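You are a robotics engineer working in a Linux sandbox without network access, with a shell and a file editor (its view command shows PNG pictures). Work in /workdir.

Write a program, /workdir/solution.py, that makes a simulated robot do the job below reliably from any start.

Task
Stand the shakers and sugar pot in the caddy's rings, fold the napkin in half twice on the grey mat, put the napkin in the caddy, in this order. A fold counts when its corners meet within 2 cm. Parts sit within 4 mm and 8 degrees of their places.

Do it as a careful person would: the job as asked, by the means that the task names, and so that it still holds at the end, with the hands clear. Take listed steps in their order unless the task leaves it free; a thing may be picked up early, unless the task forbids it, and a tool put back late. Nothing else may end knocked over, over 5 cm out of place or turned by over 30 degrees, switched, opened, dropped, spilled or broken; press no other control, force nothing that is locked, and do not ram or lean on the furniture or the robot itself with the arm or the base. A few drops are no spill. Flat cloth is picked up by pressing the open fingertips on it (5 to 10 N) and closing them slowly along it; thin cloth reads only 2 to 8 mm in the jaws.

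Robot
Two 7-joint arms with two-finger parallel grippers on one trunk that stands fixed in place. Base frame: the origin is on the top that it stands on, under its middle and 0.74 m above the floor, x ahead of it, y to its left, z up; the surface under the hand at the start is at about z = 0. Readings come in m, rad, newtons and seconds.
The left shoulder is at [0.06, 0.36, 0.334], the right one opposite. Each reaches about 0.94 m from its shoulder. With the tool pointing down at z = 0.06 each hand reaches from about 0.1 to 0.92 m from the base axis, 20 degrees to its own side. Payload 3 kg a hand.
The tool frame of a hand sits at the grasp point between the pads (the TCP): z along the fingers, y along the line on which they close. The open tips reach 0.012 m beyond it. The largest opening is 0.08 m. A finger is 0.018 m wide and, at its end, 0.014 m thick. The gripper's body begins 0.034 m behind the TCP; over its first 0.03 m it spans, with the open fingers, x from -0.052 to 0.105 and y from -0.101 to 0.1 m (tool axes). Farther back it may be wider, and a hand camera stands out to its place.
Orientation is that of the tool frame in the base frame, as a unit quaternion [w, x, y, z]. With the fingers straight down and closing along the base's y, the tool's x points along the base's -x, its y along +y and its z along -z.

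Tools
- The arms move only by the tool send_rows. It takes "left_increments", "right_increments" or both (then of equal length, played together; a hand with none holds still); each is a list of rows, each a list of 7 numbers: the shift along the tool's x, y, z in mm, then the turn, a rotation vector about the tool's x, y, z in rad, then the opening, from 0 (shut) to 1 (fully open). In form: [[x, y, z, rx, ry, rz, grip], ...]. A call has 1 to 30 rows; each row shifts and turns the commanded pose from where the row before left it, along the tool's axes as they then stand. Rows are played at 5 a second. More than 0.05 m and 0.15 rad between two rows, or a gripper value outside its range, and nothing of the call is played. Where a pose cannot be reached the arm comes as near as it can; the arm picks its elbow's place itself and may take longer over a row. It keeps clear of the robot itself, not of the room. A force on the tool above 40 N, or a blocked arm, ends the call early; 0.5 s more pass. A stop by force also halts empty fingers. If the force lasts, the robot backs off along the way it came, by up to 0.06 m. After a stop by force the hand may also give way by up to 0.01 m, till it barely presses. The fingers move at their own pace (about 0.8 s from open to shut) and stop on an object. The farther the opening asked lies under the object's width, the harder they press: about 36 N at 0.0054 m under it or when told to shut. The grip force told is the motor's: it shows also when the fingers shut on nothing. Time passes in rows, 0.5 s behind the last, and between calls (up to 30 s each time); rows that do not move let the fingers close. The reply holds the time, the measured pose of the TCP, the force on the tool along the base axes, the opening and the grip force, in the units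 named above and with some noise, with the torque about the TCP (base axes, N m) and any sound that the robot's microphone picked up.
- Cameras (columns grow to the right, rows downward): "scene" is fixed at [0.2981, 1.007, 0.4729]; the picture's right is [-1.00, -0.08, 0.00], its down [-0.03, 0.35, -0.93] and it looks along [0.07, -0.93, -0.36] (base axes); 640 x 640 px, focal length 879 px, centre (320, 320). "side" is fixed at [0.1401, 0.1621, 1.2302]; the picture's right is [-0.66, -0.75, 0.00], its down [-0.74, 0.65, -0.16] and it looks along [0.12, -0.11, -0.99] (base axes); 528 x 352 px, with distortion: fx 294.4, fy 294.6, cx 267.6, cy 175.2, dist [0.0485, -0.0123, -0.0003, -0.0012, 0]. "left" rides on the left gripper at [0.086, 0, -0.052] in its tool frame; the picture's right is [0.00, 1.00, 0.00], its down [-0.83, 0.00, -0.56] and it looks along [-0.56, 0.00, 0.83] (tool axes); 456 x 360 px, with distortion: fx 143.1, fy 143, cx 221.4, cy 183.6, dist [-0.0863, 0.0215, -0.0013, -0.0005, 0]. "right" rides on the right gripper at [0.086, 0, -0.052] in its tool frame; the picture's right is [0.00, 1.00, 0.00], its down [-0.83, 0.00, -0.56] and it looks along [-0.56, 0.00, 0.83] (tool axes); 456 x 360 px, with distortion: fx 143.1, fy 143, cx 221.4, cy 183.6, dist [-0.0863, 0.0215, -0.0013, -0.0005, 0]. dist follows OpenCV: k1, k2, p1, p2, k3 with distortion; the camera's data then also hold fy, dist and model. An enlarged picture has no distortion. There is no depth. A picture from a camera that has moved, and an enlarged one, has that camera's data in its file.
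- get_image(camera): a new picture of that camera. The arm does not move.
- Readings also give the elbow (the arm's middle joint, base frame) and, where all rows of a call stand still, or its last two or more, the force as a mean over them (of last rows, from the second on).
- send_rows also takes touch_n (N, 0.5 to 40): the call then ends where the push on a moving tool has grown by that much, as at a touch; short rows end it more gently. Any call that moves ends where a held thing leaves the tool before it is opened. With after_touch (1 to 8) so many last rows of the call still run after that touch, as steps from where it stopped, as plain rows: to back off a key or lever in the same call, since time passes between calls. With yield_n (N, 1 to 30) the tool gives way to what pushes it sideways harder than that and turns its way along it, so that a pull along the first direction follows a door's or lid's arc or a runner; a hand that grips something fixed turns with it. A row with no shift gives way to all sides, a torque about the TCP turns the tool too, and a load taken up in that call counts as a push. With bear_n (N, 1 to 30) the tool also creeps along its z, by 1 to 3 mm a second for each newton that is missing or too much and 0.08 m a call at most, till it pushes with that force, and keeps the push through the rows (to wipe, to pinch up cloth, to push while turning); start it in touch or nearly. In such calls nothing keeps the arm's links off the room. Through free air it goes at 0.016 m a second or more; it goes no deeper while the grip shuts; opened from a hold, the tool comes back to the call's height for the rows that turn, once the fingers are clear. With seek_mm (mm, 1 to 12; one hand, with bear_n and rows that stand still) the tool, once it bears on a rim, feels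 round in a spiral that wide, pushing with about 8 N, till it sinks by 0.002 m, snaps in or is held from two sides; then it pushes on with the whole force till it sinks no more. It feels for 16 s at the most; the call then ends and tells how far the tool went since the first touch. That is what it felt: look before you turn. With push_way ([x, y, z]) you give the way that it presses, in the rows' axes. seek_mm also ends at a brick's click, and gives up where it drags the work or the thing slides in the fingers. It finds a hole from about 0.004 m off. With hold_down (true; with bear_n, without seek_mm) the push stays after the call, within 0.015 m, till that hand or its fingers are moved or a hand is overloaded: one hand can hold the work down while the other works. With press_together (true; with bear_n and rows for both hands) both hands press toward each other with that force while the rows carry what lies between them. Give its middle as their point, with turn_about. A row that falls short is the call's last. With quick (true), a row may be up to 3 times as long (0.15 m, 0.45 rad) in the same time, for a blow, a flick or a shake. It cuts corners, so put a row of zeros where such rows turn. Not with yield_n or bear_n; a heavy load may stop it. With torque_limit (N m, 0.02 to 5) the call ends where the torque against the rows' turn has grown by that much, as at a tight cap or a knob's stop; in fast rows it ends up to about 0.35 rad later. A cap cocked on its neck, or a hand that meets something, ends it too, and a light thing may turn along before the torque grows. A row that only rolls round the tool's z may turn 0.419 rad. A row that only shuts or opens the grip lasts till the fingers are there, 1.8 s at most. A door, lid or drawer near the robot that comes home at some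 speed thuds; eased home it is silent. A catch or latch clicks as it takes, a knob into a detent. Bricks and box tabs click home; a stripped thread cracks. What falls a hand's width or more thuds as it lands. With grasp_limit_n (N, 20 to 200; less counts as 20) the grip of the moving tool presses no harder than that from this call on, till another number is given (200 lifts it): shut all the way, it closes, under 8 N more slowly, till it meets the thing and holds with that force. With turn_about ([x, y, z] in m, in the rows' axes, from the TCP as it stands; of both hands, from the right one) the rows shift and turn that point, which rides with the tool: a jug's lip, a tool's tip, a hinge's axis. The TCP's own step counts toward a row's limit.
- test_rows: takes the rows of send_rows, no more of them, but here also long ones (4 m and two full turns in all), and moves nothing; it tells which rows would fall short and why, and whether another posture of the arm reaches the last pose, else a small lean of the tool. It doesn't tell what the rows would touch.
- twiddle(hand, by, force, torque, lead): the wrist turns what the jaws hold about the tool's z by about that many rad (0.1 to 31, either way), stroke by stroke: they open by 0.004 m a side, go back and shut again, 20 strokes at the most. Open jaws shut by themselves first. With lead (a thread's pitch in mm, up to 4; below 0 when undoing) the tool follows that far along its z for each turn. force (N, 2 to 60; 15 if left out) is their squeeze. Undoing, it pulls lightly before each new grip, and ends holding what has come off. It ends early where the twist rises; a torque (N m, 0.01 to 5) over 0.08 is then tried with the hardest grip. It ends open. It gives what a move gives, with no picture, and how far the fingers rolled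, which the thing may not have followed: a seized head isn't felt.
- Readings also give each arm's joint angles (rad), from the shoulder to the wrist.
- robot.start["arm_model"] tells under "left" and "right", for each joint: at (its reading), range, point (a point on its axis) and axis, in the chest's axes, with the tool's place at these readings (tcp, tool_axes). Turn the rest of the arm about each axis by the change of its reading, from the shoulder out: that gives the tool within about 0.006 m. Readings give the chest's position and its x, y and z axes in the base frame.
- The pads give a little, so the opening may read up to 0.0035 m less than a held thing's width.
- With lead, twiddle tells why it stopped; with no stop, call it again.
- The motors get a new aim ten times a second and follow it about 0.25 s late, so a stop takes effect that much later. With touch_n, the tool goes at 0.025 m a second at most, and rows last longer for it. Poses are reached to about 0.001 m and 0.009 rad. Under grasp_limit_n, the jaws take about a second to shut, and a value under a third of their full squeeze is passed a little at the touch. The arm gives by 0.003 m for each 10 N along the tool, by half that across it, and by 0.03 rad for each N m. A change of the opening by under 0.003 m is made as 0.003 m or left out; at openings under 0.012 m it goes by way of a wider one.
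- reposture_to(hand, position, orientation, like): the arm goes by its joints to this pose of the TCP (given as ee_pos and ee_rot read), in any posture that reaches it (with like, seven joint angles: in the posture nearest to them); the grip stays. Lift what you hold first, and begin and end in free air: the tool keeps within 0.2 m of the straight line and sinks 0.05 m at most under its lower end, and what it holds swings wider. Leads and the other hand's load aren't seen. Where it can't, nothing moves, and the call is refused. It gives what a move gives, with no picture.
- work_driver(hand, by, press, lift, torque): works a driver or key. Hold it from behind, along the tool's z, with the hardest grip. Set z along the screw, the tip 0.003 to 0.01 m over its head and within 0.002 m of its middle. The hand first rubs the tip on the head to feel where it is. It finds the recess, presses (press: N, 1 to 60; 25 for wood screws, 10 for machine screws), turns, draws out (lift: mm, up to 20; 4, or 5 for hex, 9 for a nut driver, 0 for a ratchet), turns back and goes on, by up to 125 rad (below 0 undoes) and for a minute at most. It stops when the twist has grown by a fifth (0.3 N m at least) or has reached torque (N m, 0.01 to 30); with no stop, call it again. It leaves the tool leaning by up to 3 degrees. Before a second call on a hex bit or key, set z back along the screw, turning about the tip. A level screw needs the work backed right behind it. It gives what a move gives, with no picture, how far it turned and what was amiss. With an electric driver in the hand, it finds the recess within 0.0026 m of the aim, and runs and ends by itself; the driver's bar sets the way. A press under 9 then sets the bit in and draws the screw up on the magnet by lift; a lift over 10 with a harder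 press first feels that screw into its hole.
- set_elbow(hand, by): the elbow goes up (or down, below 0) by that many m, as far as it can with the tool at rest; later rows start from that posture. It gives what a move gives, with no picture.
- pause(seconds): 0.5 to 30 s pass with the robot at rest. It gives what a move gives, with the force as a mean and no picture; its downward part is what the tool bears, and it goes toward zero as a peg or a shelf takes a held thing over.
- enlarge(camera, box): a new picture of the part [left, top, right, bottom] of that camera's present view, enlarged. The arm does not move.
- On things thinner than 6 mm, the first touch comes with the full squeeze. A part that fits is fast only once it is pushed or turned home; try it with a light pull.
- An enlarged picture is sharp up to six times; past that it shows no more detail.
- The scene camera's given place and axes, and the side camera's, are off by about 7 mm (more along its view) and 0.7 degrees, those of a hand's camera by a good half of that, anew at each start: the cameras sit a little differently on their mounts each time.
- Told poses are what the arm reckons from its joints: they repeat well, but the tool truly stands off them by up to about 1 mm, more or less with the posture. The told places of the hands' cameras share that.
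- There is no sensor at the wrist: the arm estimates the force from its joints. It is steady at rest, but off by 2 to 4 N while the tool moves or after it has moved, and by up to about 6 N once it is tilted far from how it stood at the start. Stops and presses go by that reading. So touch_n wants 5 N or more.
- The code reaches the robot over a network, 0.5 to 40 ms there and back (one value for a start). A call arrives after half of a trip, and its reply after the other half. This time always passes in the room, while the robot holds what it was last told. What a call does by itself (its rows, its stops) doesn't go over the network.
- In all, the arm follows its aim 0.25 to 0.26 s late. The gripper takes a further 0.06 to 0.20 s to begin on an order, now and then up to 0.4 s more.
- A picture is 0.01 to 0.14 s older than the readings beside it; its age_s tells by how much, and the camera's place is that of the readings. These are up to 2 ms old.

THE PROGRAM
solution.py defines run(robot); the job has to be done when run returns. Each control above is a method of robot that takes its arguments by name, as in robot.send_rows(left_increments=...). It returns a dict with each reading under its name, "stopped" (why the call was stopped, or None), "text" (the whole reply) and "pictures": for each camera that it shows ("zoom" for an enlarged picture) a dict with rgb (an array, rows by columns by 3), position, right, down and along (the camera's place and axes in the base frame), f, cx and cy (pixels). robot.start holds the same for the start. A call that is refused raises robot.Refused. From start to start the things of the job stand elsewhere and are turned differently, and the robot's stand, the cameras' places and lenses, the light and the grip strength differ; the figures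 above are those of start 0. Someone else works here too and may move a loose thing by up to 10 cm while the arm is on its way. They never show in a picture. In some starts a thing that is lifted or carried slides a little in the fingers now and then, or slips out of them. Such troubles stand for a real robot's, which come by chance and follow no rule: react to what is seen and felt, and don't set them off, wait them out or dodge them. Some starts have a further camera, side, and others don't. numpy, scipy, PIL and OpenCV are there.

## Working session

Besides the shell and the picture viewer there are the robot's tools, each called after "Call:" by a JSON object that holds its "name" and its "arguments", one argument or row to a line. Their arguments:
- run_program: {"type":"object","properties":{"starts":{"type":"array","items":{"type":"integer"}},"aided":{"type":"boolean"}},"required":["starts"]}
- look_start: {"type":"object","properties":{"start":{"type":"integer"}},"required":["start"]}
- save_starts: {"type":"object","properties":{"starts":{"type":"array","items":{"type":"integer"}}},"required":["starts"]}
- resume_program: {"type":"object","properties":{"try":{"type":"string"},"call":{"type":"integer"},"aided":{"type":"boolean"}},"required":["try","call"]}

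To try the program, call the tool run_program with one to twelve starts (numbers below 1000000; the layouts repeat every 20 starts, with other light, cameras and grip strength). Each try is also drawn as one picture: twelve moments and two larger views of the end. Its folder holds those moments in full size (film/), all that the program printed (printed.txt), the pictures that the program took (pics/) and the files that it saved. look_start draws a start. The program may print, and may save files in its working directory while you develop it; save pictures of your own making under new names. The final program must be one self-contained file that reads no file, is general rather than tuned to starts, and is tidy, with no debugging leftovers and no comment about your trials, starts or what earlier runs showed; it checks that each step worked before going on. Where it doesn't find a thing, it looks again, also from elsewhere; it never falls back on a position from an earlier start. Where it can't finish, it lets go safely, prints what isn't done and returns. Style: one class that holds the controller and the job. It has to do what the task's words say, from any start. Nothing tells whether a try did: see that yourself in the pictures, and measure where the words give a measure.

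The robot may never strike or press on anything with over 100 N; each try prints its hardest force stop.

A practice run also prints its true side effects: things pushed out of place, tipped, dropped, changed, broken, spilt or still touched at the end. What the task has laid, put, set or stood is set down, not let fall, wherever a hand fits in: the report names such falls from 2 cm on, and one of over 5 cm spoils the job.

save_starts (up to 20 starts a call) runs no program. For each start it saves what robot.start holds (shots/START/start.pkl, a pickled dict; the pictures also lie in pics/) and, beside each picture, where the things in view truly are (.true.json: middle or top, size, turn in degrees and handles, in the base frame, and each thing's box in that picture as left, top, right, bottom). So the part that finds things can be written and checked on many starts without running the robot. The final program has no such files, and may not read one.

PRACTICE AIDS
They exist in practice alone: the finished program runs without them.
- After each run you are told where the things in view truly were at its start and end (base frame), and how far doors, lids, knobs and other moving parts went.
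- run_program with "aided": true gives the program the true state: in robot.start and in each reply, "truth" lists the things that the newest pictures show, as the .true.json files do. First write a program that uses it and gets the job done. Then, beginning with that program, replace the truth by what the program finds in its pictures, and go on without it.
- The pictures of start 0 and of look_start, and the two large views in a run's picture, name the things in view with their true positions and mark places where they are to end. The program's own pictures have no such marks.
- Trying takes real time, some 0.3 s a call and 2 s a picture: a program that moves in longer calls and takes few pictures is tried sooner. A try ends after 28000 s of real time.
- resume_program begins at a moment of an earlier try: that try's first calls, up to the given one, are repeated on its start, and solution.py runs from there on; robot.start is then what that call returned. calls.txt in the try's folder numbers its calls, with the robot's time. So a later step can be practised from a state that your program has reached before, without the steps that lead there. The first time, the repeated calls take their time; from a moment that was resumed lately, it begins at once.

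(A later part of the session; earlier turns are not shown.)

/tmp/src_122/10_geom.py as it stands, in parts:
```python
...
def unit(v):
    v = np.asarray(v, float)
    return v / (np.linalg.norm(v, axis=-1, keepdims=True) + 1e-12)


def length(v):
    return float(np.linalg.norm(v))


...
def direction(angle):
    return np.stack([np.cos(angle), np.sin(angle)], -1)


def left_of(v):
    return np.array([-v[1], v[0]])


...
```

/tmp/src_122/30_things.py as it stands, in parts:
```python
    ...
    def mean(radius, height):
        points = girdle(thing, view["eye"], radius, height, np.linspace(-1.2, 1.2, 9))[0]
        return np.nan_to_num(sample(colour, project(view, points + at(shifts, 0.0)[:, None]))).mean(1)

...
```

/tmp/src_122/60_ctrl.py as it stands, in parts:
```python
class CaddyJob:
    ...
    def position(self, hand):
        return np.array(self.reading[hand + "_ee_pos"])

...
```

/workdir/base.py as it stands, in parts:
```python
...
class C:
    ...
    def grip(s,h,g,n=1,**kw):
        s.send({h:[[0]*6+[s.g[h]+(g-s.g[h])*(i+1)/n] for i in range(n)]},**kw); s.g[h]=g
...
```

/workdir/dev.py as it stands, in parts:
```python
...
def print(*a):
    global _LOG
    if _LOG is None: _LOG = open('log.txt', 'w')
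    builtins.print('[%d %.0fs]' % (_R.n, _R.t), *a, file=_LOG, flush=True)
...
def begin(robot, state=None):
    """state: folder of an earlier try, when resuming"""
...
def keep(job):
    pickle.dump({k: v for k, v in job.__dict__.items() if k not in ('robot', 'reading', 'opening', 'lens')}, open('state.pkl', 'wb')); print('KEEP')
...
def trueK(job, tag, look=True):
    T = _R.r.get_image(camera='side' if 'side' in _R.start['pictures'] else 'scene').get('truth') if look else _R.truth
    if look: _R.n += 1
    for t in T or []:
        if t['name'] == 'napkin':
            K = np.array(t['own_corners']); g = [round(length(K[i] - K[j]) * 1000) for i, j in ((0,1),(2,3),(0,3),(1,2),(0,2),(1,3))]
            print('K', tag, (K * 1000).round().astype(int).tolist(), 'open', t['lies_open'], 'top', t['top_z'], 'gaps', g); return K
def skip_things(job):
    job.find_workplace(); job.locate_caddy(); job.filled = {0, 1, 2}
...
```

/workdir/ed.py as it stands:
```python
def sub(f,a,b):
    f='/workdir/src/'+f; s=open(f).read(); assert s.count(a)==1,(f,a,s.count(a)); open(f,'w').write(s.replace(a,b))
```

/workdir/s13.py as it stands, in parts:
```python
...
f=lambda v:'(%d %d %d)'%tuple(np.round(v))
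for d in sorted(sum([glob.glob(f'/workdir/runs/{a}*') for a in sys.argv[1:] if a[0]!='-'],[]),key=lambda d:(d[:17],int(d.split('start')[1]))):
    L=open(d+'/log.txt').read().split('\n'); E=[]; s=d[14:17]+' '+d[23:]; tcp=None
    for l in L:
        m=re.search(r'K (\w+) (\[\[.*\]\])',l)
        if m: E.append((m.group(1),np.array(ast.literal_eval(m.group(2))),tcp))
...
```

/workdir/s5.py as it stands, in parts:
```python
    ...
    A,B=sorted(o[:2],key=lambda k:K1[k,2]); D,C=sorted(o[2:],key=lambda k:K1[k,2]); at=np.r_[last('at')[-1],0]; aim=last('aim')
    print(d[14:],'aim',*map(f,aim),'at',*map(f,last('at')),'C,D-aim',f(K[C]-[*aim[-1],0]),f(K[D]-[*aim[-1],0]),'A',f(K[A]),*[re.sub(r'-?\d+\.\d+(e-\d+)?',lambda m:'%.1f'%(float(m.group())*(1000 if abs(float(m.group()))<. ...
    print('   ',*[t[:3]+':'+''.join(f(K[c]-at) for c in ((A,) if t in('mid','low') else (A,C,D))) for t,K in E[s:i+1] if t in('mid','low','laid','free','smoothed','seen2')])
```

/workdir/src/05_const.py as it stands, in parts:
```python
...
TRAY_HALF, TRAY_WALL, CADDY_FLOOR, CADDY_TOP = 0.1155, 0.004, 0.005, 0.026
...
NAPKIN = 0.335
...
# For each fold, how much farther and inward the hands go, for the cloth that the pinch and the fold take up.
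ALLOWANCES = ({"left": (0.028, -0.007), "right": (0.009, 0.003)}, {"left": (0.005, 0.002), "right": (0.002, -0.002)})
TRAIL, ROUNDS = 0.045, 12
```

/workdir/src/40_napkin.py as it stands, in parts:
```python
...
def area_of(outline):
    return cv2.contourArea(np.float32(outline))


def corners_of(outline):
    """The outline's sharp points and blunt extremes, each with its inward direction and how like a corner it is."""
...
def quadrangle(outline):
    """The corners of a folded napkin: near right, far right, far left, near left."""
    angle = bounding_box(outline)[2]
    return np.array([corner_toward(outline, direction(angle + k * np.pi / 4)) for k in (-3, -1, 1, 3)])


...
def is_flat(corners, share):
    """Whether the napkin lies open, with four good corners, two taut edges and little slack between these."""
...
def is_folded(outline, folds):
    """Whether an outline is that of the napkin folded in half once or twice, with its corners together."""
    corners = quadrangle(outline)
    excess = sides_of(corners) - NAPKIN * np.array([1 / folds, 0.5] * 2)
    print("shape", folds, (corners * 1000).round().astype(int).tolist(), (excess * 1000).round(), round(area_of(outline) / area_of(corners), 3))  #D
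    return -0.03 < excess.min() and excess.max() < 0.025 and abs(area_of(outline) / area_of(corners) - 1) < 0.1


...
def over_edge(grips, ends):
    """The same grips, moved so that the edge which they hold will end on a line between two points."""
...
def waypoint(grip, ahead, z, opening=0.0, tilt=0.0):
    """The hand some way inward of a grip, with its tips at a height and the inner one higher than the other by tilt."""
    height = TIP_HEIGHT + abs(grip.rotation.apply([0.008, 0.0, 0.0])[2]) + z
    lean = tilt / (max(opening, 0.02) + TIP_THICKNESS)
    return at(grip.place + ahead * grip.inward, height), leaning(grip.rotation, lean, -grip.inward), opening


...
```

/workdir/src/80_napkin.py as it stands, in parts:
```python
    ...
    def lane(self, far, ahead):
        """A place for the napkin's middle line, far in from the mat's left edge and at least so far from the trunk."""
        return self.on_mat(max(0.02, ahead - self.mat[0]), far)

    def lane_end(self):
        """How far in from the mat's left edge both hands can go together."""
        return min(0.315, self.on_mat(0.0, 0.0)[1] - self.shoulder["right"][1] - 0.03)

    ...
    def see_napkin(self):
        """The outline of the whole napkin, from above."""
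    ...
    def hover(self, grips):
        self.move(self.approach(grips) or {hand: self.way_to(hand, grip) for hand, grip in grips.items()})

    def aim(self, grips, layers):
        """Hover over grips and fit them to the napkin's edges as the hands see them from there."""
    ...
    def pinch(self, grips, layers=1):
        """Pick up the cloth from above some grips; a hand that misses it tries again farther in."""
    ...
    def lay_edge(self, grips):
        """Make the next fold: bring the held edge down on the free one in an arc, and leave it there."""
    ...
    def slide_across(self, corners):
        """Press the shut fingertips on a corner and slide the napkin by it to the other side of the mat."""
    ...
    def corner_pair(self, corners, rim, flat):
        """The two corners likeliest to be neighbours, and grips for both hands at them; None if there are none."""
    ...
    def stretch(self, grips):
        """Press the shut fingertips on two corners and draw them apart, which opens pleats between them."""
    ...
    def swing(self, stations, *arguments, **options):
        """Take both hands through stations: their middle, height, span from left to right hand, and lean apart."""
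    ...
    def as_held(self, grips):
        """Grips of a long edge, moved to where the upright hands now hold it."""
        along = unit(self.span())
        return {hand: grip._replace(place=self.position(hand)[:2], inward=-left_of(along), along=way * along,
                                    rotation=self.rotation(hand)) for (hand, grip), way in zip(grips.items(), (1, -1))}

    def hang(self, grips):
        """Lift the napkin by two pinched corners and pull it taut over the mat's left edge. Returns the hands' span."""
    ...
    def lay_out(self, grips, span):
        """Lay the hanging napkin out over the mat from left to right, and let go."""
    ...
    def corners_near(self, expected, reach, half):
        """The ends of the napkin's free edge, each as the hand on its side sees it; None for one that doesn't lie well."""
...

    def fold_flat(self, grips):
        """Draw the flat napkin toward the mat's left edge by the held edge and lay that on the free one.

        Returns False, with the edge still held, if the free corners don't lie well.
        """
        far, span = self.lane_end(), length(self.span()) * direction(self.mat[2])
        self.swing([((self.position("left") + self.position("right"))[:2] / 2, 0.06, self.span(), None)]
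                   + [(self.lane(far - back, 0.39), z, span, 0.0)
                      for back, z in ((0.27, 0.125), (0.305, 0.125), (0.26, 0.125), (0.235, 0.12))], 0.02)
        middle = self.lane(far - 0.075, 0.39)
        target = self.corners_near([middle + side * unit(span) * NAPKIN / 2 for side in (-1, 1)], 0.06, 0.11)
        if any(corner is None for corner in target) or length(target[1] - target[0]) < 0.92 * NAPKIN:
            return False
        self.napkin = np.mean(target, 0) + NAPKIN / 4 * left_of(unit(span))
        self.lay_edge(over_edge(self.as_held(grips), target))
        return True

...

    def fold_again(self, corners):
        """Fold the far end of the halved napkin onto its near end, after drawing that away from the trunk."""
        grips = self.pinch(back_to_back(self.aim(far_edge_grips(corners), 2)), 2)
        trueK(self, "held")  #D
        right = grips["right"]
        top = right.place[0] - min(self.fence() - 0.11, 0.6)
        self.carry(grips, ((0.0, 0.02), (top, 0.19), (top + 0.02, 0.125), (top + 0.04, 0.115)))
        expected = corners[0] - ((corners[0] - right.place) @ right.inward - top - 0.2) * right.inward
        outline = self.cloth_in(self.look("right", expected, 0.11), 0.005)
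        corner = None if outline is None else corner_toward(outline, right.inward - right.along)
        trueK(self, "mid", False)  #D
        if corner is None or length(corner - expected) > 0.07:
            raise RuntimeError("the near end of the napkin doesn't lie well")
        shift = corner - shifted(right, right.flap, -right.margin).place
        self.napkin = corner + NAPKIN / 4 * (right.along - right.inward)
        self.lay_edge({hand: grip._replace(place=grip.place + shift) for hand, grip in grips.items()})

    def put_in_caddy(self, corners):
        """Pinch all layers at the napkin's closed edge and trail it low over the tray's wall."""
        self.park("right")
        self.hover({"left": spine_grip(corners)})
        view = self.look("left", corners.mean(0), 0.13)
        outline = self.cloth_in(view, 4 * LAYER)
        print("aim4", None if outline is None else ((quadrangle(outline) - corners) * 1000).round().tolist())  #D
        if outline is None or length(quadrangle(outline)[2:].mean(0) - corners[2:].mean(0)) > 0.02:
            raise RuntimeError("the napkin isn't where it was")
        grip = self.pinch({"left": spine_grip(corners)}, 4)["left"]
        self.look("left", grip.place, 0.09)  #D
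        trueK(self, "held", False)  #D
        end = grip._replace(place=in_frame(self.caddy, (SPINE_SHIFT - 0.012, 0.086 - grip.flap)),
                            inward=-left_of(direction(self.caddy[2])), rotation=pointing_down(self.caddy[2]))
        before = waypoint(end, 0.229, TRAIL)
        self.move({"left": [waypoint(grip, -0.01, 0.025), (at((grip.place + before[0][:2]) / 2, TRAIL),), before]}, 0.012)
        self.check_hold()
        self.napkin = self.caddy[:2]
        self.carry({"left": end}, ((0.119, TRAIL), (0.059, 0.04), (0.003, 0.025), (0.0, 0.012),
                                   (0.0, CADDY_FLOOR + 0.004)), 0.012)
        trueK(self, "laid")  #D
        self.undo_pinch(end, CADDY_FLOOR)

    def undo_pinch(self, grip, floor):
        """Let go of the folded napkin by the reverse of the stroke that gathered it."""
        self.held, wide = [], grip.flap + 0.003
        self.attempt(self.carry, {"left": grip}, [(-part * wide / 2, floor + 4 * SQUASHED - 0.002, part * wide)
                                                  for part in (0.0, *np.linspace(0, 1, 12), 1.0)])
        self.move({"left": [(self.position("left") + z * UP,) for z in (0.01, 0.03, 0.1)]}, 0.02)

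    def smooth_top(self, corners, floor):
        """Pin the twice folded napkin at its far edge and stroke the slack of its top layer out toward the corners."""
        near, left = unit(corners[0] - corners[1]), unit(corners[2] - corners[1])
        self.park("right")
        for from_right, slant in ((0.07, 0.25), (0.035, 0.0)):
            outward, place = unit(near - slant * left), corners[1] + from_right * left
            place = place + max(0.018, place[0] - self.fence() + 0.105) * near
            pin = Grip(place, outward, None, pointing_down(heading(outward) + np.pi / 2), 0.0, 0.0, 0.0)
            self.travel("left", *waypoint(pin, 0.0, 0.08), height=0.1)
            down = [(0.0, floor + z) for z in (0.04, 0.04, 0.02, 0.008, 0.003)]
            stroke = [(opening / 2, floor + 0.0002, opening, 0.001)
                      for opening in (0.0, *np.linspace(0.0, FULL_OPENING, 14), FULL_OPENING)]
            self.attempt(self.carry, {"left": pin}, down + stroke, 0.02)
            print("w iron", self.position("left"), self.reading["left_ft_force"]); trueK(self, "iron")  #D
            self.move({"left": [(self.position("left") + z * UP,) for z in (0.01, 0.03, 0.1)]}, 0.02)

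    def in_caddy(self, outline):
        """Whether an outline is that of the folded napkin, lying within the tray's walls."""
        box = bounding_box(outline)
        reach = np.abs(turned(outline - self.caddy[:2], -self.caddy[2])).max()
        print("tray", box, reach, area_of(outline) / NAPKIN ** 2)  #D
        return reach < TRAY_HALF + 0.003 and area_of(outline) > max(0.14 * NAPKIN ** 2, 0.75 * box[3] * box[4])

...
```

```bash
cd /workdir
python3 - <<'EOF'
from ed import sub
s=open('/workdir/src/80_napkin.py').read()
a=s.index('    def fold_flat'); b=s.index('    def fold_again')
s=s[:a]+'''    def fold_over(self, grips, flat):
        """Trail the napkin toward the mat's left edge by the held edge and lay that on the free one.

        Unless it is flat it is hung out first. Returns False, with the edge still held, if the free corners don't lie well.
        """
        far = self.lane_end()
        if flat:
            span = length(self.span()) * direction(self.mat[2])
            stations = [((self.position("left") + self.position("right"))[:2] / 2, 0.06, self.span(), None)]
        else:
            span = self.hang(grips)
            stations = [(self.lane(far - back, 0.405), z, span, lean) for back, z, lean in DRAPE]
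        self.swing(stations + [(self.lane(far - back, 0.39), z, span, 0.0)
                               for back, z in ((0.27, 0.125), (0.305, 0.125), (0.26, 0.125), (0.235, 0.12))], 0.025)
        middle = self.lane(far - 0.06, 0.39)
        target = self.corners_near([middle + side * unit(span) * NAPKIN / 2 for side in (-1, 1)], 0.07, 0.11)
        if any(corner is None for corner in target) or length(target[1] - target[0]) < 0.92 * NAPKIN:
            return False
        self.napkin = np.mean(target, 0) + NAPKIN / 4 * left_of(unit(span))
        self.lay_edge(over_edge(self.as_held(grips), target))
        return True

    def fold_once(self, outline):
        """Bring the napkin a stage nearer to its first fold: onto the mat, spread out, or folded."""
        corners = corners_of(outline)
        share = area_of(outline) / NAPKIN ** 2
        flat = is_flat(corners, share)
        print("open", round(share, 2), flat, [((c.point * 1000).round().astype(int).tolist(), round(c.merit, 2)) for c in corners])  #D
        pair = self.corner_pair(corners, len(outline), share > 0.75) if share > 0.33 else None
        if pair is None:
            return self.slide_across(corners)
        points, grips = pair
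        self.stretched = not self.stretched and share > 0.6 and length(points[1] - points[0]) < NAPKIN - 0.025
        if self.stretched:
            return self.stretch(grips)
        self.tried += points
        if share > 0.75 and grips["left"].inward[1] < -0.8:
            keep(self)  #D
            grips = self.pinch(self.aim(grips, 1))
            trueK(self, "held")  #D
            if self.fold_over(grips, flat):
                return
        else:
            self.hover(grips)
            grips = self.pinch(grips)
        self.lay_out(grips, self.hang(grips))

'''+s[b:]
s=s.replace('SPINE_SHIFT - 0.012, 0.086 - grip.flap','SPINE_SHIFT - 0.02, 0.098 - grip.flap').replace('waypoint(end, 0.229, TRAIL)','waypoint(end, 0.241, TRAIL)').replace('((0.119, TRAIL), (0.059, 0.04)','((0.131, TRAIL), (0.071, 0.04)').replace('grip.flap + 0.003','grip.flap - 0.003')
s=s.replace('max(0.018, place[0]','max(0.016, place[0]')
open('/workdir/src/80_napkin.py','w').write(s)
sub('05_const.py','{"left": (0.028, -0.007), "right": (0.009, 0.003)}, {"left": (0.005, 0.002), "right": (0.002, -0.002)}','{"left": (0.018, -0.012), "right": (0.012, 0.008)}, {"left": (0.009, 0.002), "right": (0.006, -0.002)}')
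sub('05_const.py','TRAIL, ROUNDS','''# To drape the hanging napkin: how far back from the lane's end the hands are, how high, and how far they lean apart.
DRAPE = ((0.15, 0.37, 0.45), (0.0, 0.37, 0.5), (0.0, 0.35, 0.5), (0.03, 0.315, 0.5), (0.11, 0.27, 0.35), (0.22, 0.16, 0.1))
TRAIL, ROUNDS''')
EOF
grep -n "flat" src/80_napkin.py | head -20
cat > e.py <<'EOF'
def until(job, folds):
    for _ in range(7):
        job.last = o = job.see_napkin()
        if job.folds == folds: keep(job); return
        if job.folds: is_folded(o, 1); job.fold_again(quadrangle(o))
        else: job.fold_once(o)
@guarded
def run(robot):
    job = begin(robot)
    skip_things(job); until(job, 2); is_folded(job.last, 2); o = job.last
    job.put_in_caddy(quadrangle(o)); o = job.see_napkin(); job.in_caddy(o); keep(job)
    job.smooth_top(quadrangle(o), CADDY_FLOOR); job.in_caddy(job.see_napkin())
EOF
sh mk.sh
```

```text
220:    def corner_pair(self, corners, rim, flat):
228:                    margin = FOLD_MARGIN if flat else MARGIN
232:                    merit = sum(corner.merit + self.novelty(corner.point) * (not flat) for corner in (first, second))
315:    def fold_over(self, grips, flat):
318:        Unless it is flat it is hung out first. Returns False, with the edge still held, if the free corners don't lie well.
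321:        if flat:
341:        flat = is_flat(corners, share)
342:        print("open", round(share, 2), flat, [((c.point * 1000).round().astype(int).tolist(), round(c.merit, 2)) for c in corners])  #D
355:            if self.fold_over(grips, flat):
```

Call:
{"name": "run_program", "arguments": {
  "starts": [0,2,3,4,5,6,7,13],
  "aided": true
}}

```text
start 0: the program ran to its end; ended at 255 s after 118 calls; force stops 0; side effects: none; picture: runs/125_start0/film.png
truly, at the start (base frame, m): shaker middle [0.137, 0.21, 0.037], turned 102.0 degrees; shaker middle [0.464, 0.287, 0.037], turned 108.0 degrees; sugar pot middle [0.249, 0.316, 0.037], turned 91.0 degrees; napkin middle [0.276, 0.108, 0.014], its own corners [[0.219, 0.187, 0.001], [0.19, 0.031, 0.001], [0.351, 0.022, 0.001], [0.353, 0.205, 0.001]], 30% lying open; grey mat top [0.4, -0.285, 0.0], turned 90.0 degrees; caddy top [0.575, 0.125, 0.005], turned 90.0 degrees; caddy middle [0.544, 0.125, 0.013], turned 90.0 degrees
truly, at the end (base frame, m): shaker middle [0.137, 0.21, 0.037], turned 102.0 degrees; shaker middle [0.464, 0.287, 0.037], turned 108.0 degrees; sugar pot middle [0.249, 0.316, 0.037], turned 91.0 degrees; napkin middle [0.574, 0.125, 0.01], its own corners [[0.517, 0.02, 0.006], [0.53, 0.019, 0.006], [0.51, 0.037, 0.01], [0.509, 0.03, 0.006]], 27% lying open; grey mat top [0.4, -0.285, 0.0], turned 90.0 degrees; caddy top [0.575, 0.125, 0.005], turned 90.0 degrees; caddy middle [0.544, 0.125, 0.013], turned 90.0 degrees

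start 2: the program ran to its end; ended at 260 s after 118 calls; force stops 0; side effects: none; picture: runs/125_start2/film.png
truly, at the start (base frame, m): shaker middle [0.093, 0.122, 0.037], turned 121.0 degrees; shaker middle [0.362, 0.236, 0.037], turned 91.0 degrees; sugar pot middle [0.284, 0.255, 0.037], turned 125.0 degrees; napkin middle [0.276, 0.108, 0.014], its own corners [[0.219, 0.187, 0.001], [0.19, 0.031, 0.001], [0.351, 0.022, 0.001], [0.353, 0.205, 0.001]], 30% lying open; grey mat top [0.4, -0.285, 0.0], turned 90.0 degrees; caddy top [0.575, 0.125, 0.005], turned 90.0 degrees; caddy middle [0.544, 0.125, 0.013], turned 90.0 degrees
truly, at the end (base frame, m): shaker middle [0.093, 0.122, 0.037], turned 121.0 degrees; shaker middle [0.362, 0.236, 0.037], turned 91.0 degrees; sugar pot middle [0.284, 0.255, 0.037], turned 125.0 degrees; napkin middle [0.56, 0.114, 0.009], its own corners [[0.485, 0.025, 0.006], [0.5, 0.025, 0.006], [0.491, 0.023, 0.014], [0.481, 0.028, 0.006]], 26% lying open; grey mat top [0.4, -0.285, 0.0], turned 90.0 degrees; caddy top [0.575, 0.125, 0.005], turned 90.0 degrees; caddy middle [0.544, 0.125, 0.013], turned 90.0 degrees

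start 3: the program ran to its end; ended at 259 s after 118 calls; force stops 0; side effects: none; picture: runs/125_start3/film.png
truly, at the start (base frame, m): shaker middle [0.132, 0.166, 0.037], turned 78.0 degrees; shaker middle [0.346, 0.255, 0.037], turned 122.0 degrees; sugar pot middle [0.369, 0.358, 0.037], turned 122.0 degrees; napkin middle [0.276, 0.108, 0.014], its own corners [[0.219, 0.187, 0.001], [0.19, 0.031, 0.001], [0.351, 0.022, 0.001], [0.353, 0.205, 0.001]], 30% lying open; grey mat top [0.4, -0.285, 0.0], turned 90.0 degrees; caddy top [0.575, 0.125, 0.005], turned 90.0 degrees; caddy middle [0.544, 0.125, 0.013], turned 90.0 degrees
truly, at the end (base frame, m): shaker middle [0.132, 0.166, 0.037], turned 78.0 degrees; shaker middle [0.346, 0.255, 0.037], turned 122.0 degrees; sugar pot middle [0.369, 0.358, 0.037], turned 122.0 degrees; napkin middle [0.569, 0.124, 0.01], its own corners [[0.492, 0.032, 0.006], [0.508, 0.038, 0.006], [0.506, 0.036, 0.009], [0.489, 0.038, 0.006]], 27% lying open; grey mat top [0.4, -0.285, 0.0], turned 90.0 degrees; caddy top [0.575, 0.125, 0.005], turned 90.0 degrees; caddy middle [0.544, 0.125, 0.013], turned 90.0 degrees

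start 4: the program ran to its end; ended at 259 s after 118 calls; force stops 0; side effects: none; picture: runs/125_start4/film.png
truly, at the start (base frame, m): shaker middle [0.144, 0.21, 0.037], turned 123.0 degrees; shaker middle [0.272, 0.238, 0.037], turned 83.0 degrees; sugar pot middle [0.324, 0.335, 0.037], turned 128.0 degrees; napkin middle [0.276, 0.108, 0.014], its own corners [[0.219, 0.187, 0.001], [0.19, 0.031, 0.001], [0.351, 0.022, 0.001], [0.353, 0.205, 0.001]], 30% lying open; grey mat top [0.4, -0.285, 0.0], turned 90.0 degrees; caddy top [0.575, 0.125, 0.005], turned 90.0 degrees; caddy middle [0.544, 0.125, 0.013], turned 90.0 degrees
truly, at the end (base frame, m): shaker middle [0.144, 0.21, 0.037], turned 123.0 degrees; shaker middle [0.272, 0.238, 0.037], turned 83.0 degrees; sugar pot middle [0.324, 0.335, 0.037], turned 128.0 degrees; napkin middle [0.552, 0.127, 0.011], its own corners [[0.467, 0.046, 0.006], [0.489, 0.044, 0.006], [0.475, 0.052, 0.018], [0.47, 0.049, 0.007]], 24% lying open; grey mat top [0.4, -0.285, 0.0], turned 90.0 degrees; caddy top [0.575, 0.125, 0.005], turned 90.0 degrees; caddy middle [0.544, 0.125, 0.013], turned 90.0 degrees

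start 5: the program ran to its end; ended at 257 s after 119 calls; force stops 0; side effects: none; picture: runs/125_start5/film.png
truly, at the start (base frame, m): shaker middle [0.239, 0.242, 0.037], turned 112.0 degrees; shaker middle [0.349, 0.246, 0.037], turned 105.0 degrees; sugar pot middle [0.331, 0.344, 0.037], turned 70.0 degrees; napkin middle [0.276, 0.108, 0.014], its own corners [[0.219, 0.187, 0.001], [0.19, 0.031, 0.001], [0.351, 0.022, 0.001], [0.353, 0.205, 0.001]], 30% lying open; grey mat top [0.4, -0.285, 0.0], turned 90.0 degrees; caddy top [0.575, 0.125, 0.005], turned 90.0 degrees; caddy middle [0.544, 0.125, 0.013], turned 90.0 degrees
truly, at the end (base frame, m): shaker middle [0.239, 0.242, 0.037], turned 112.0 degrees; shaker middle [0.349, 0.246, 0.037], turned 105.0 degrees; sugar pot middle [0.331, 0.344, 0.037], turned 70.0 degrees; napkin middle [0.584, 0.102, 0.012], its own corners [[0.593, 0.007, 0.067], [0.612, -0.004, 0.056], [0.589, 0.169, 0.02], [0.508, 0.015, 0.006]], 28% lying open; grey mat top [0.4, -0.285, 0.0], turned 90.0 degrees; caddy top [0.575, 0.125, 0.005], turned 90.0 degrees; caddy middle [0.544, 0.125, 0.013], turned 90.0 degrees

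start 6: the program ran to its end; ended at 258 s after 118 calls; force stops 0; side effects: none; picture: runs/125_start6/film.png
truly, at the start (base frame, m): shaker middle [0.125, 0.162, 0.037], turned 93.0 degrees; shaker middle [0.314, 0.233, 0.037], turned 103.0 degrees; sugar pot middle [0.402, 0.348, 0.037], turned 111.0 degrees; napkin middle [0.276, 0.108, 0.014], its own corners [[0.219, 0.187, 0.001], [0.19, 0.031, 0.001], [0.351, 0.022, 0.001], [0.353, 0.205, 0.001]], 30% lying open; grey mat top [0.4, -0.285, 0.0], turned 90.0 degrees; caddy top [0.575, 0.125, 0.005], turned 90.0 degrees; caddy middle [0.544, 0.125, 0.013], turned 90.0 degrees
truly, at the end (base frame, m): shaker middle [0.125, 0.162, 0.037], turned 93.0 degrees; shaker middle [0.314, 0.233, 0.037], turned 103.0 degrees; sugar pot middle [0.402, 0.348, 0.037], turned 111.0 degrees; napkin middle [0.56, 0.119, 0.01], its own corners [[0.482, 0.026, 0.006], [0.502, 0.023, 0.006], [0.479, 0.047, 0.014], [0.486, 0.042, 0.007]], 27% lying open; grey mat top [0.4, -0.285, 0.0], turned 90.0 degrees; caddy top [0.575, 0.125, 0.005], turned 90.0 degrees; caddy middle [0.544, 0.125, 0.013], turned 90.0 degrees

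start 7: the program ran to its end; ended at 261 s after 119 calls; force stops 0; side effects: none; picture: runs/125_start7/film.png
truly, at the start (base frame, m): shaker middle [0.125, 0.198, 0.037], turned 65.0 degrees; shaker middle [0.417, 0.291, 0.037], turned 123.0 degrees; sugar pot middle [0.284, 0.267, 0.037], turned 100.0 degrees; napkin middle [0.276, 0.108, 0.014], its own corners [[0.219, 0.187, 0.001], [0.19, 0.031, 0.001], [0.351, 0.022, 0.001], [0.353, 0.205, 0.001]], 30% lying open; grey mat top [0.4, -0.285, 0.0], turned 90.0 degrees; caddy top [0.575, 0.125, 0.005], turned 90.0 degrees; caddy middle [0.544, 0.125, 0.013], turned 90.0 degrees
truly, at the end (base frame, m): shaker middle [0.125, 0.198, 0.037], turned 65.0 degrees; shaker middle [0.417, 0.291, 0.037], turned 123.0 degrees; sugar pot middle [0.284, 0.267, 0.037], turned 100.0 degrees; napkin middle [0.566, 0.123, 0.011], its own corners [[0.495, 0.032, 0.006], [0.507, 0.034, 0.006], [0.51, 0.03, 0.019], [0.504, 0.029, 0.008]], 25% lying open; grey mat top [0.4, -0.285, 0.0], turned 90.0 degrees; caddy top [0.575, 0.125, 0.005], turned 90.0 degrees; caddy middle [0.544, 0.125, 0.013], turned 90.0 degrees

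start 13: the program ran to its end; ended at 144 s after 69 calls; force stops 0; side effects: none; picture: runs/125_start13/film.png
truly, at the start (base frame, m): shaker middle [0.132, 0.218, 0.037], turned 95.0 degrees; shaker middle [0.311, 0.205, 0.037], turned 75.0 degrees; sugar pot middle [0.24, 0.234, 0.037], turned 127.0 degrees; napkin middle [0.226, 0.058, 0.014], its own corners [[0.169, 0.137, 0.001], [0.14, -0.019, 0.001], [0.301, -0.028, 0.001], [0.303, 0.155, 0.001]], 30% lying open; grey mat top [0.35, -0.335, 0.0], turned 90.0 degrees; caddy top [0.525, 0.075, 0.005], turned 90.0 degrees; caddy middle [0.494, 0.075, 0.013], turned 90.0 degrees
truly, at the end (base frame, m): shaker middle [0.132, 0.218, 0.037], turned 95.0 degrees; shaker middle [0.311, 0.205, 0.037], turned 75.0 degrees; sugar pot middle [0.24, 0.234, 0.037], turned 127.0 degrees; napkin middle [0.453, -0.256, 0.002], its own corners [[0.275, -0.424, 0.006], [0.286, -0.095, 0.001], [0.623, -0.092, 0.001], [0.606, -0.422, 0.007]], 96% lying open; grey mat top [0.35, -0.335, 0.0], turned 90.0 degrees; caddy top [0.525, 0.075, 0.005], turned 90.0 degrees
EXC RuntimeError: no corner of the napkin can be reached
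```

```bash
cd /workdir; python3 st.py 125 | cut -c1-40; python3 s12.py 125; grep -a "w free" runs/125_*/log.txt | sed 's/np.float64//g; s/array//g' | cut -c10-120
```

```text
0 n3 F1(-13 -2 7)(-16 -2 6) |(-10 -4 1)(
2 n3 F1(-9 -3 7)(-14 2 7) |(-11 -5 0)(-1
3 n3 F1(-10 -5 5)(-13 1 8) |(-16 -8 0)(-
4 n3 F1(-11 -1 7)(-14 1 7) |(-12 -3 0)(-
5 n3 F1(-15 5 8)(-17 -1 7) |(-21 1 5)(-3
6 n3 F1(-13 0 5)(-15 1 7) |(-16 0 0)(-6 
7 n3 F1(-11 -2 6)(-16 -4 7) |(-12 -3 0)(
13 n4
0 n3 F1 14,17 |(-10 -4 1)(-9 2 4)(1 8 9) 18 w30 |(-13 1 0)(-20 11 0)(-13 21 8) 25 |(-13 1 0)(-21 11 0)(-20 18 4) 27
2 n3 F1 11,15 |(-11 -5 0)(-16 0 0)(-9 -2 12) 16 w46 |(-15 0 0)(-19 4 0)(-14 6 12) 19 |(-15 0 0)(-19 3 0)(-9 -2 8) 19
3 n3 F1 12,15 |(-16 -8 0)(-17 -4 1)(-1 -5 5) 17 w34 |(-19 -4 0)(-21 0 1)(-9 2 4) 21 |(-16 -6 0)(-19 0 0)(-2 -2 3) 19
4 n3 F1 13,15 |(-12 -3 0)(-6 -1 1)(2 1 13) 19 w27 |(-14 0 0)(-8 2 1)(0 6 14) 20 |(-22 2 0)(-19 5 1)(-14 8 12) 22
5 n3 F1 17,18 |(-21 1 5)(-39 20 0)(66 162 6) 183 w28 |(-20 -7 11)(-99 39 -16)(-38 198 10) 205 |(-19 11 11)(-104 19 -50)(-23 173 -36) 178
6 n3 F1 13,16 |(-16 0 0)(-6 7 1)(-5 8 10) 16 w34 |(-20 3 0)(-14 18 1)(-12 22 11) 27 |(-20 3 0)(-16 19 1)(-23 24 8) 34
7 n3 F1 12,17 |(-12 -3 0)(-12 -5 1)(-13 -2 11) 17 w31 |(-12 -2 0)(-8 -3 2)(-7 2 13) 14 |(-12 -2 0)(-3 -5 2)(3 -4 13) 19
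13 n4
start0/log.txt:[49 90s] w free left [ 253. -270.] [(([ 263., -281.]), (0.87))]
start0/log.txt:[50 90s] w free right [ 588. -270.] [(([ 597., -278.]), (0.93))]
start13/log.txt:[49 94s] w free left [ 222. -270.] [(([ 240., -272.]), (0.9))]
start13/log.txt:[50 94s] w free right [ 557. -270.] [(([ 541., -277.]), (0.72))]
start2/log.txt:[49 91s] w free left [ 253. -269.] [(([ 262., -264.]), (0.92))]
start2/log.txt:[50 91s] w free right [ 588. -269.] [(([ 595., -268.]), (0.9))]
start3/log.txt:[49 91s] w free left [ 255. -270.] [(([ 269., -271.]), (0.91))]
start3/log.txt:[50 91s] w free right [ 590. -269.] [(([ 603., -269.]), (0.91))]
start4/log.txt:[49 91s] w free left [ 252. -270.] [(([ 263., -281.]), (0.89))]
start4/log.txt:[50 91s] w free right [ 587. -270.] [(([ 595., -278.]), (0.93))]
start5/log.txt:[50 93s] w free left [ 253. -270.] [(([ 262., -271.]), (0.9))]
start5/log.txt:[51 93s] w free right [ 588. -270.] [(([ 593., -270.]), (0.93))]
start6/log.txt:[49 93s] w free left [ 253. -270.] [(([ 262., -272.]), (0.91))]
start6/log.txt:[50 93s] w free right [ 588. -270.] [(([ 595., -274.]), (0.91))]
start7/log.txt:[49 93s] w free left [ 251. -270.] [(([ 262., -272.]), (0.89))]
start7/log.txt:[50 93s] w free right [ 586. -270.] [(([ 589., -275.]), (0.68))]
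```

```bash
cd /workdir; cat > s14.py <<'EOF'
# s14.py runs: error budget of fold 2 (all relative to the planned corner P): A,B at mid | A at laid, end | C,D at end ; C,D - aimed corner before the pinch
import sys,glob,re,ast,numpy as np
f=lambda v:'(%3d %3d)'%tuple(np.round(v[:2])); R=[]
for d in sorted(sum([glob.glob(f'/workdir/runs/{a}*') for a in sys.argv[1:] if a[0]!='-'],[]),key=lambda d:(d[:17],int(d.split('start')[1]))):
    L=open(d+'/log.txt').read().split('\n'); E=[]; s=d[14:17]+' %2s'%d[23:]; tcp=None
    for l in L:
        m=re.search(r'K (\w+) (\[\[.*\]\])',l)
        if m: E.append((m.group(1),np.array(ast.literal_eval(m.group(2))),tcp))
        elif '] tcp ' in l: tcp=np.array(ast.literal_eval(l.split('tcp ')[1]))*1000
        elif '] w at' in l or '] w aim' in l: E.append((l.split()[3],np.array([float(x) for x in re.findall(r'-?\d+\.',l.split(' w ')[1])]).reshape(-1,2),0))
    tags=[e[0] for e in E]
    if 'seen2' in tags:
        i=tags.index('seen1'); h=max(j for j in range(i) if tags[j]=='held'); K,T=E[h][1:]
        B=np.argmin(np.linalg.norm(K-T[0],axis=1)); C=np.argmin(np.linalg.norm(K-T[1],axis=1)); A,D=sorted(set(range(4))-{B,C},key=lambda j:E[i][1][j,0])[:2]
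        G={}
        for t,K,T in E[i:]: G.setdefault(t,K[:,:2])
        P=G['at'][1]; Q=G['aim'][1]
        r=[G['aimed'][C]-Q,G['aimed'][D]-Q,G['mid'][A]-P,G['mid'][B]-P,G['laid'][A]-G['mid'][A],G['seen2'][A]-G['laid'][A],G['seen2'][C]-P,G['seen2'][D]-P,G['seen2'][C]-G['seen2'][A],G['seen2'][D]-G['seen2'][A]]
        if np.abs(r).max()<45: R.append(r)
        print(s,*map(f,r))
print('        C-aim     D-aim     Amid-P    Bmid-P   dA laid   dA end    C-P       D-P       C-A       D-A'); print('mean  ',*map(f,np.mean(R,0))); print('std   ',*map(f,np.std(R,0)))
EOF
python3 s14.py 123 124; python3 s14.py 125
```

```text
123  0 ( -3  -6) ( -2   2) ( -4  -5) ( -1  -1) (  6  -6) (  2   2) (  0 -11) (  6  -5) ( -4  -2) (  2   4)
123  2 (  0  -4) ( -2   0) ( -4   0) (  3   2) ( -1  -3) (  3   2) (-19  -3) (  3  -5) (-17  -2) (  5  -4)
123  3 ( -4  -7) ( -1   5) ( -4  -5) ( -1  -1) (  4  -5) (  3   3) ( -1  -9) ( 12  -1) ( -4  -2) (  9   6)
123  4 ( -2  -5) ( -2   2) ( -4  -2) (  0   1) (  4  -4) (  2   3) (  0  -8) (  9  -1) ( -2  -5) (  7   2)
123  5 ( -3  -6) ( -3   3) ( -5   3) ( -1   7) ( -4   1) (  5  -1) (-10  -9) (  3  -6) ( -6 -12) (  7  -9)
123  6 ( -2  -5) ( -2   4) ( -2  -1) (  2   2) ( -4  -2) (  2   1) (-15 -10) ( -1 -10) (-11  -8) (  3  -8)
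123  7 ( -5  -5) ( -1   5) ( -3  -3) (  1   0) ( -1  -8) (  5   1) ( -8 -13) ( -1  -1) ( -9  -3) ( -2   9)
123  8 ( -1  -6) ( -1   3) ( -5  -2) ( -1   2) (  6  -6) ( -1   2) ( -1 -12) ( 13 -14) ( -1  -6) ( 13  -8)
123  9 ( -1  -7) ( -1   2) ( -1   0) (  1   3) ( -3  -3) (  4  -1) (-13 -15) (  4 -11) (-13 -11) (  4  -7)
123 10 ( -1  -4) ( -2   8) ( -5   1) ( -1   5) ( -4  -1) (  2   1) (-17  -1) (  2   3) (-10  -2) (  9   2)
123 11 ( -2  -8) ( -2   1) ( -3  -6) (  0  -3) ( -2  -4) (  5   2) (-16 -15) ( -1 -12) (-16  -7) ( -1  -4)
124  0 ( -1  -6) ( -4   1) ( -3  -5) (  0  -1) ( -3  -1) (  2   1) ( -9 -12) (  8  -8) ( -5  -7) ( 12  -3)
124  2 (  0  -5) ( -2  -1) ( -4  -4) (  3  -2) ( -1  -2) (  4  -2) ( -9  -5) (  7  -3) ( -8   3) (  8   5)
124  3 ( -2  -6) ( -2   1) ( -3  -5) ( -2  -1) ( -6  -2) (  4   2) ( -7 -12) (  9 -10) ( -2  -7) ( 14  -5)
124  4 (  0  -3) ( -2   3) ( -5  -2) ( -1   1) ( -3  -4) (  3   0) ( -6  -8) ( 10  -4) ( -1  -2) ( 15   2)
124  5 (  0  -4) ( -1   2) ( -5  -2) (  0   2) ( -8  -3) (  2   3) ( -9  -9) (  8  -5) (  2  -7) ( 19  -3)
124  6 ( -2  -5) ( -1   4) ( -1  -6) (  1  -1) (  4  -2) (  2  -1) (  8 -10) ( 18  -2) (  3  -1) ( 13   7)
124  7 ( -2  -4) ( -2   7) ( -2  -4) (  0   0) ( -1  -1) (  4   1) (-12   2) (  6   6) (-13   6) (  5  10)
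124  8 (  0  -3) (  0   4) ( -3  -5) (  1  -1) (  2  -3) (  3   2) (  4  -9) ( 15  -5) (  2  -3) ( 13   1)
124  9 (  1  -5) (  1   0) ( -3  -5) (  3  -2) (  1  -9) (  3   3) (  2 -10) ( 14 -11) (  1   1) ( 13   0)
124 10 (  0   1) ( -3   4) (  0  -6) (  2   1) ( -9   0) (  6   0) ( -8   1) ( 13   1) ( -5   7) ( 16   7)
124 11 ( -1  -6) ( -2   1) ( -3  -5) (  2  -1) (  6  -6) (  2   1) (  5 -11) ( 19 -11) (  0  -1) ( 14  -1)
        C-aim     D-aim     Amid-P    Bmid-P   dA laid   dA end    C-P       D-P       C-A       D-A
mean   ( -1  -5) ( -2   3) ( -3  -3) (  0   1) ( -1  -3) (  3   1) ( -6  -9) (  8  -5) ( -5  -3) (  9   0)
std    (  1   2) (  1   2) (  1   2) (  1   2) (  4   2) (  1   1) (  7   5) (  6   5) (  6   5) (  6   6)
125  0 (-14   2) (  2   4) (  8   2) ( -2  -1) ( -4  -3) (  3   2) ( -2   3) (  8   9) ( -9   2) (  1   8)
125  2 (-11   5) (  3   3) (  9   2) ( -1  -2) ( -1   0) (  4  -3) ( -4  -1) (  3  -3) (-16   0) ( -9  -2)
125  3 (-13   5) (  0   4) ( 11   5) ( -1  -2) ( -4  -2) (  5   1) ( -5   0) ( 11  -1) (-17  -4) ( -1  -5)
125  4 (-12   6) (  2   5) (  9   3) ( -2   0) ( -4  -1) (  4   1) (  3   2) ( 11   4) ( -6  -1) (  2   1)
125  5 (-14   4) (  3   5) ( 18 -19) ( -2 -18) ( -1   0) (  5   0) (-17   1) ( 88 143) (-39  20) ( 66 162)
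125  6 (-12   6) (  3   5) ( 13   0) (  0  -1) (-17  -1) (  6   0) ( -4   6) ( -3   7) ( -6   7) ( -5   8)
125  7 (-14   3) (  2   7) ( 11   3) ( -1   0) (-10   1) (  5   1) ( -6   0) ( -7   3) (-12  -5) (-13  -2)
        C-aim     D-aim     Amid-P    Bmid-P   dA laid   dA end    C-P       D-P       C-A       D-A
mean   (-13   4) (  2   5) ( 10   2) ( -1  -1) ( -7  -1) (  4   0) ( -3   2) (  4   3) (-11   0) ( -4   1)
std    (  1   2) (  1   1) (  2   2) (  1   1) (  5   1) (  1   2) (  3   2) (  7   4) (  4   4) (  5   5)
```

```bash
cd /workdir; grep -a "K \|w pinch\|press" runs/125_start5/log.txt | sed 's/np.float64//g' | cut -c1-150 | sed -n 8,22p; grep -a "K \|open " runs/125_start13/log.txt | sed 's/np.float64//g' | cut -c1-170 | sed -n 3,10p; cat sn.py | head -20
```

```text
[51 93s] K mid [[251, -85, 109], [264, -276, 1], [597, -276, 1], [580, -76, 113]] open 0.61 top 0.122 gaps [220, 230, 329, 333, 410, 390]
[54 97s] K laid [[248, -246, 9], [265, -290, 1], [599, -278, 1], [577, -230, 10]] open 0.51 top 0.02 gaps [48, 54, 329, 334, 353, 318]
[68 136s] K seen1 [[252, -284, 9], [267, -289, 1], [600, -272, 1], [583, -273, 8]] open 0.52 top 0.015 gaps [18, 18, 331, 333, 348, 316]
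[72 141s] K aimed [[252, -284, 9], [267, -289, 1], [600, -272, 1], [583, -273, 8]] open 0.52 top 0.015 gaps [18, 18, 331, 333, 348, 316]
[73 146s] press [((0.0159), 3.9, 0.422), ((0.0156), 5.3, 0.323)]
[74 147s] w pinch [0.003, 0.002]
[75 147s] K held [[258, -288, 8], [273, -292, 1], [601, -257, 2], [563, -236, 28]] open 0.48 top 0.032 gaps [17, 51, 310, 330, 344, 297]
[77 152s] K mid [[417, -317, 7], [437, -318, 1], [585, -135, 43], [560, -236, 130]] open 0.3 top 0.135 gaps [21, 136, 205, 239, 250, 196]
[80 156s] K laid [[416, -317, 7], [436, -318, 1], [501, -159, 7], [451, -262, 26]] open 0.25 top 0.04 gaps [21, 116, 68, 172, 179, 63]
[90 186s] K seen2 [[420, -317, 6], [441, -318, 1], [507, -156, 7], [402, -298, 1]] open 0.28 top 0.038 gaps [22, 177, 27, 175, 183, 44]
[96 201s] press [((0.0147), 10.1, 0.761)]
[97 202s] w pinch [0.0028]
[98 202s] K held [[422, -320, 6], [442, -321, 1], [511, -181, 21], [404, -300, 1]] open 0.25 top 0.038 gaps [21, 161, 27, 157, 166, 43]
[101 211s] K laid [[594, -30, 32], [614, -23, 21], [580, 175, 20], [515, 16, 6]] open 0.28 top 0.04 gaps [24, 172, 95, 201, 206, 107]
[106 224s] K seen2 [[594, -30, 33], [614, -23, 22], [576, 175, 32], [515, 16, 6]] open 0.29 top 0.04 gaps [24, 172, 95, 202, 206, 108]
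[28 51s] K seen0 [[238, -168, 5], [270, -492, 1], [532, -485, 1], [511, -170, 1]] open 0.81 top 0.03 gaps [326, 316, 273, 262, 432, 402]
[28 51s] open 0.8 False [([270, -490], (0.82)), ([566, -475], (0.96)), ([510, -172], (0.75)), ([235, -168], (0.67))]
[36 69s] K seen0 [[220, -147, 2], [267, -484, 1], [523, -449, 1], [546, -131, 1]] open 0.9 top 0.017 gaps [340, 319, 326, 258, 428, 450]
[36 69s] open 0.89 False [([267, -482], (0.85)), ([558, -448], (0.58)), ([544, -131], (0.74)), ([218, -147], (0.76))]
[41 74s] K aimed [[220, -147, 2], [267, -484, 1], [523, -449, 1], [546, -131, 1]] open 0.9 top 0.017 gaps [340, 319, 326, 258, 428, 450]
[44 80s] K held [[225, -173, 17], [267, -483, 1], [523, -449, 1], [538, -146, 13]] open 0.84 top 0.025 gaps [313, 304, 314, 258, 406, 433]
[50 94s] K mid [[224, -84, 109], [243, -278, 1], [519, -259, 1], [552, -76, 108]] open 0.59 top 0.121 gaps [223, 215, 328, 277, 360, 384]
[55 105s] K laid [[273, -341, 7], [285, -94, 1], [623, -93, 1], [600, -329, 3]] open 0.84 top 0.019 gaps [247, 237, 327, 338, 429, 393]
from lib import *
import re
# sn.py cols size pattern runs : raw pictures whose log line matches
cols,size=int(sys.argv[1]),int(sys.argv[2]); ims=[]
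for run in sorted(sum([glob.glob('/workdir/runs/'+a) for a in sys.argv[4:]],[]),key=lambda d:(d[:17],int(d.split('start')[1]))):
    for l in open(run+'/log.txt'):
        if '   pic ' in l and re.search(sys.argv[3],l):
            n=int(re.match(r'\[(\d+)',l).group(1)); im=pickle.load(open(run+'/p%03d.pkl'%n,'rb'))['rgb']
            im=cv2.resize(np.uint8(im),None,fx=size/im.shape[1],fy=size/im.shape[1],interpolation=cv2.INTER_AREA); cv2.putText(im,run.split('start')[1]+':%d'%n,(3,14),0,.5,(255,0,0)); ims.append(im)
save(ims,cols)
```

```bash
cd /workdir; cat > /tmp/ws.py <<'EOF'
import glob,re,ast,numpy as np,sys
for pat in sys.argv[1:]:
    W={}
    for f in sorted(glob.glob('/workdir/runs/%s*/log.txt'%pat)):
        st='0'
        for l in open(f,errors='ignore'):
            m=re.search(r'K seen(\d)',l)
            if m: st=m.group(1)
            if 'w pinch' in l: W.setdefault(st,[]).append([int(round(x*1e4)) for x in ast.literal_eval(l.split('pinch ')[1])])
            if '] press' in l and st=='1': W.setdefault('F',[]).append([int(float(x)) for x in re.findall(r'\), (-?[\d.]+),',l)])
    for k in ('0','1','F'): print(pat,k,' '.join('/'.join(map(str,w)) for w in W.get(k,[])[:14]))
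EOF
python3 /tmp/ws.py 123 124 125; python3 sn.py 4 300 'corners_near' 125_start13 125_start7
```

```text
123 0 22/24 20/22 23/20 23/20 24/21 21/21 20/20 24/20 24/20 20/31 27/71 31/99 19/19 24/19
123 1 65/34 30/36 36/36 84/32 46/37 31/41 28/35 73/34 31/31 102/48 32/48
123 F 4/5 5/2 2/1 3/4 3/1 3/5 4/5 3/4 6/3 3/5 6/5
124 0 23/22 22/22 23/23 23/23 24/24 21/21 24/82 20/20 24/20 24/24 24/20 27/27 19/19 22/22
124 1 89/25 99/30 105/36 89/30 85/36 85/31 97/35 34/48 26/31 99/42 89/32
124 F 4/6 3/3 2/2 4/6 3/4 3/5 3/1 5/3 4/4 4/6 5/5
125 0 22/22 20/20 24/22 22/21 20/20 22/22 22/22 21/21
125 1 22/18 76/27 40/30 34/24 30/20 31/28 26/26
125 F 5/9 3/7 2/4 3/5 3/5 4/5 6/6
```

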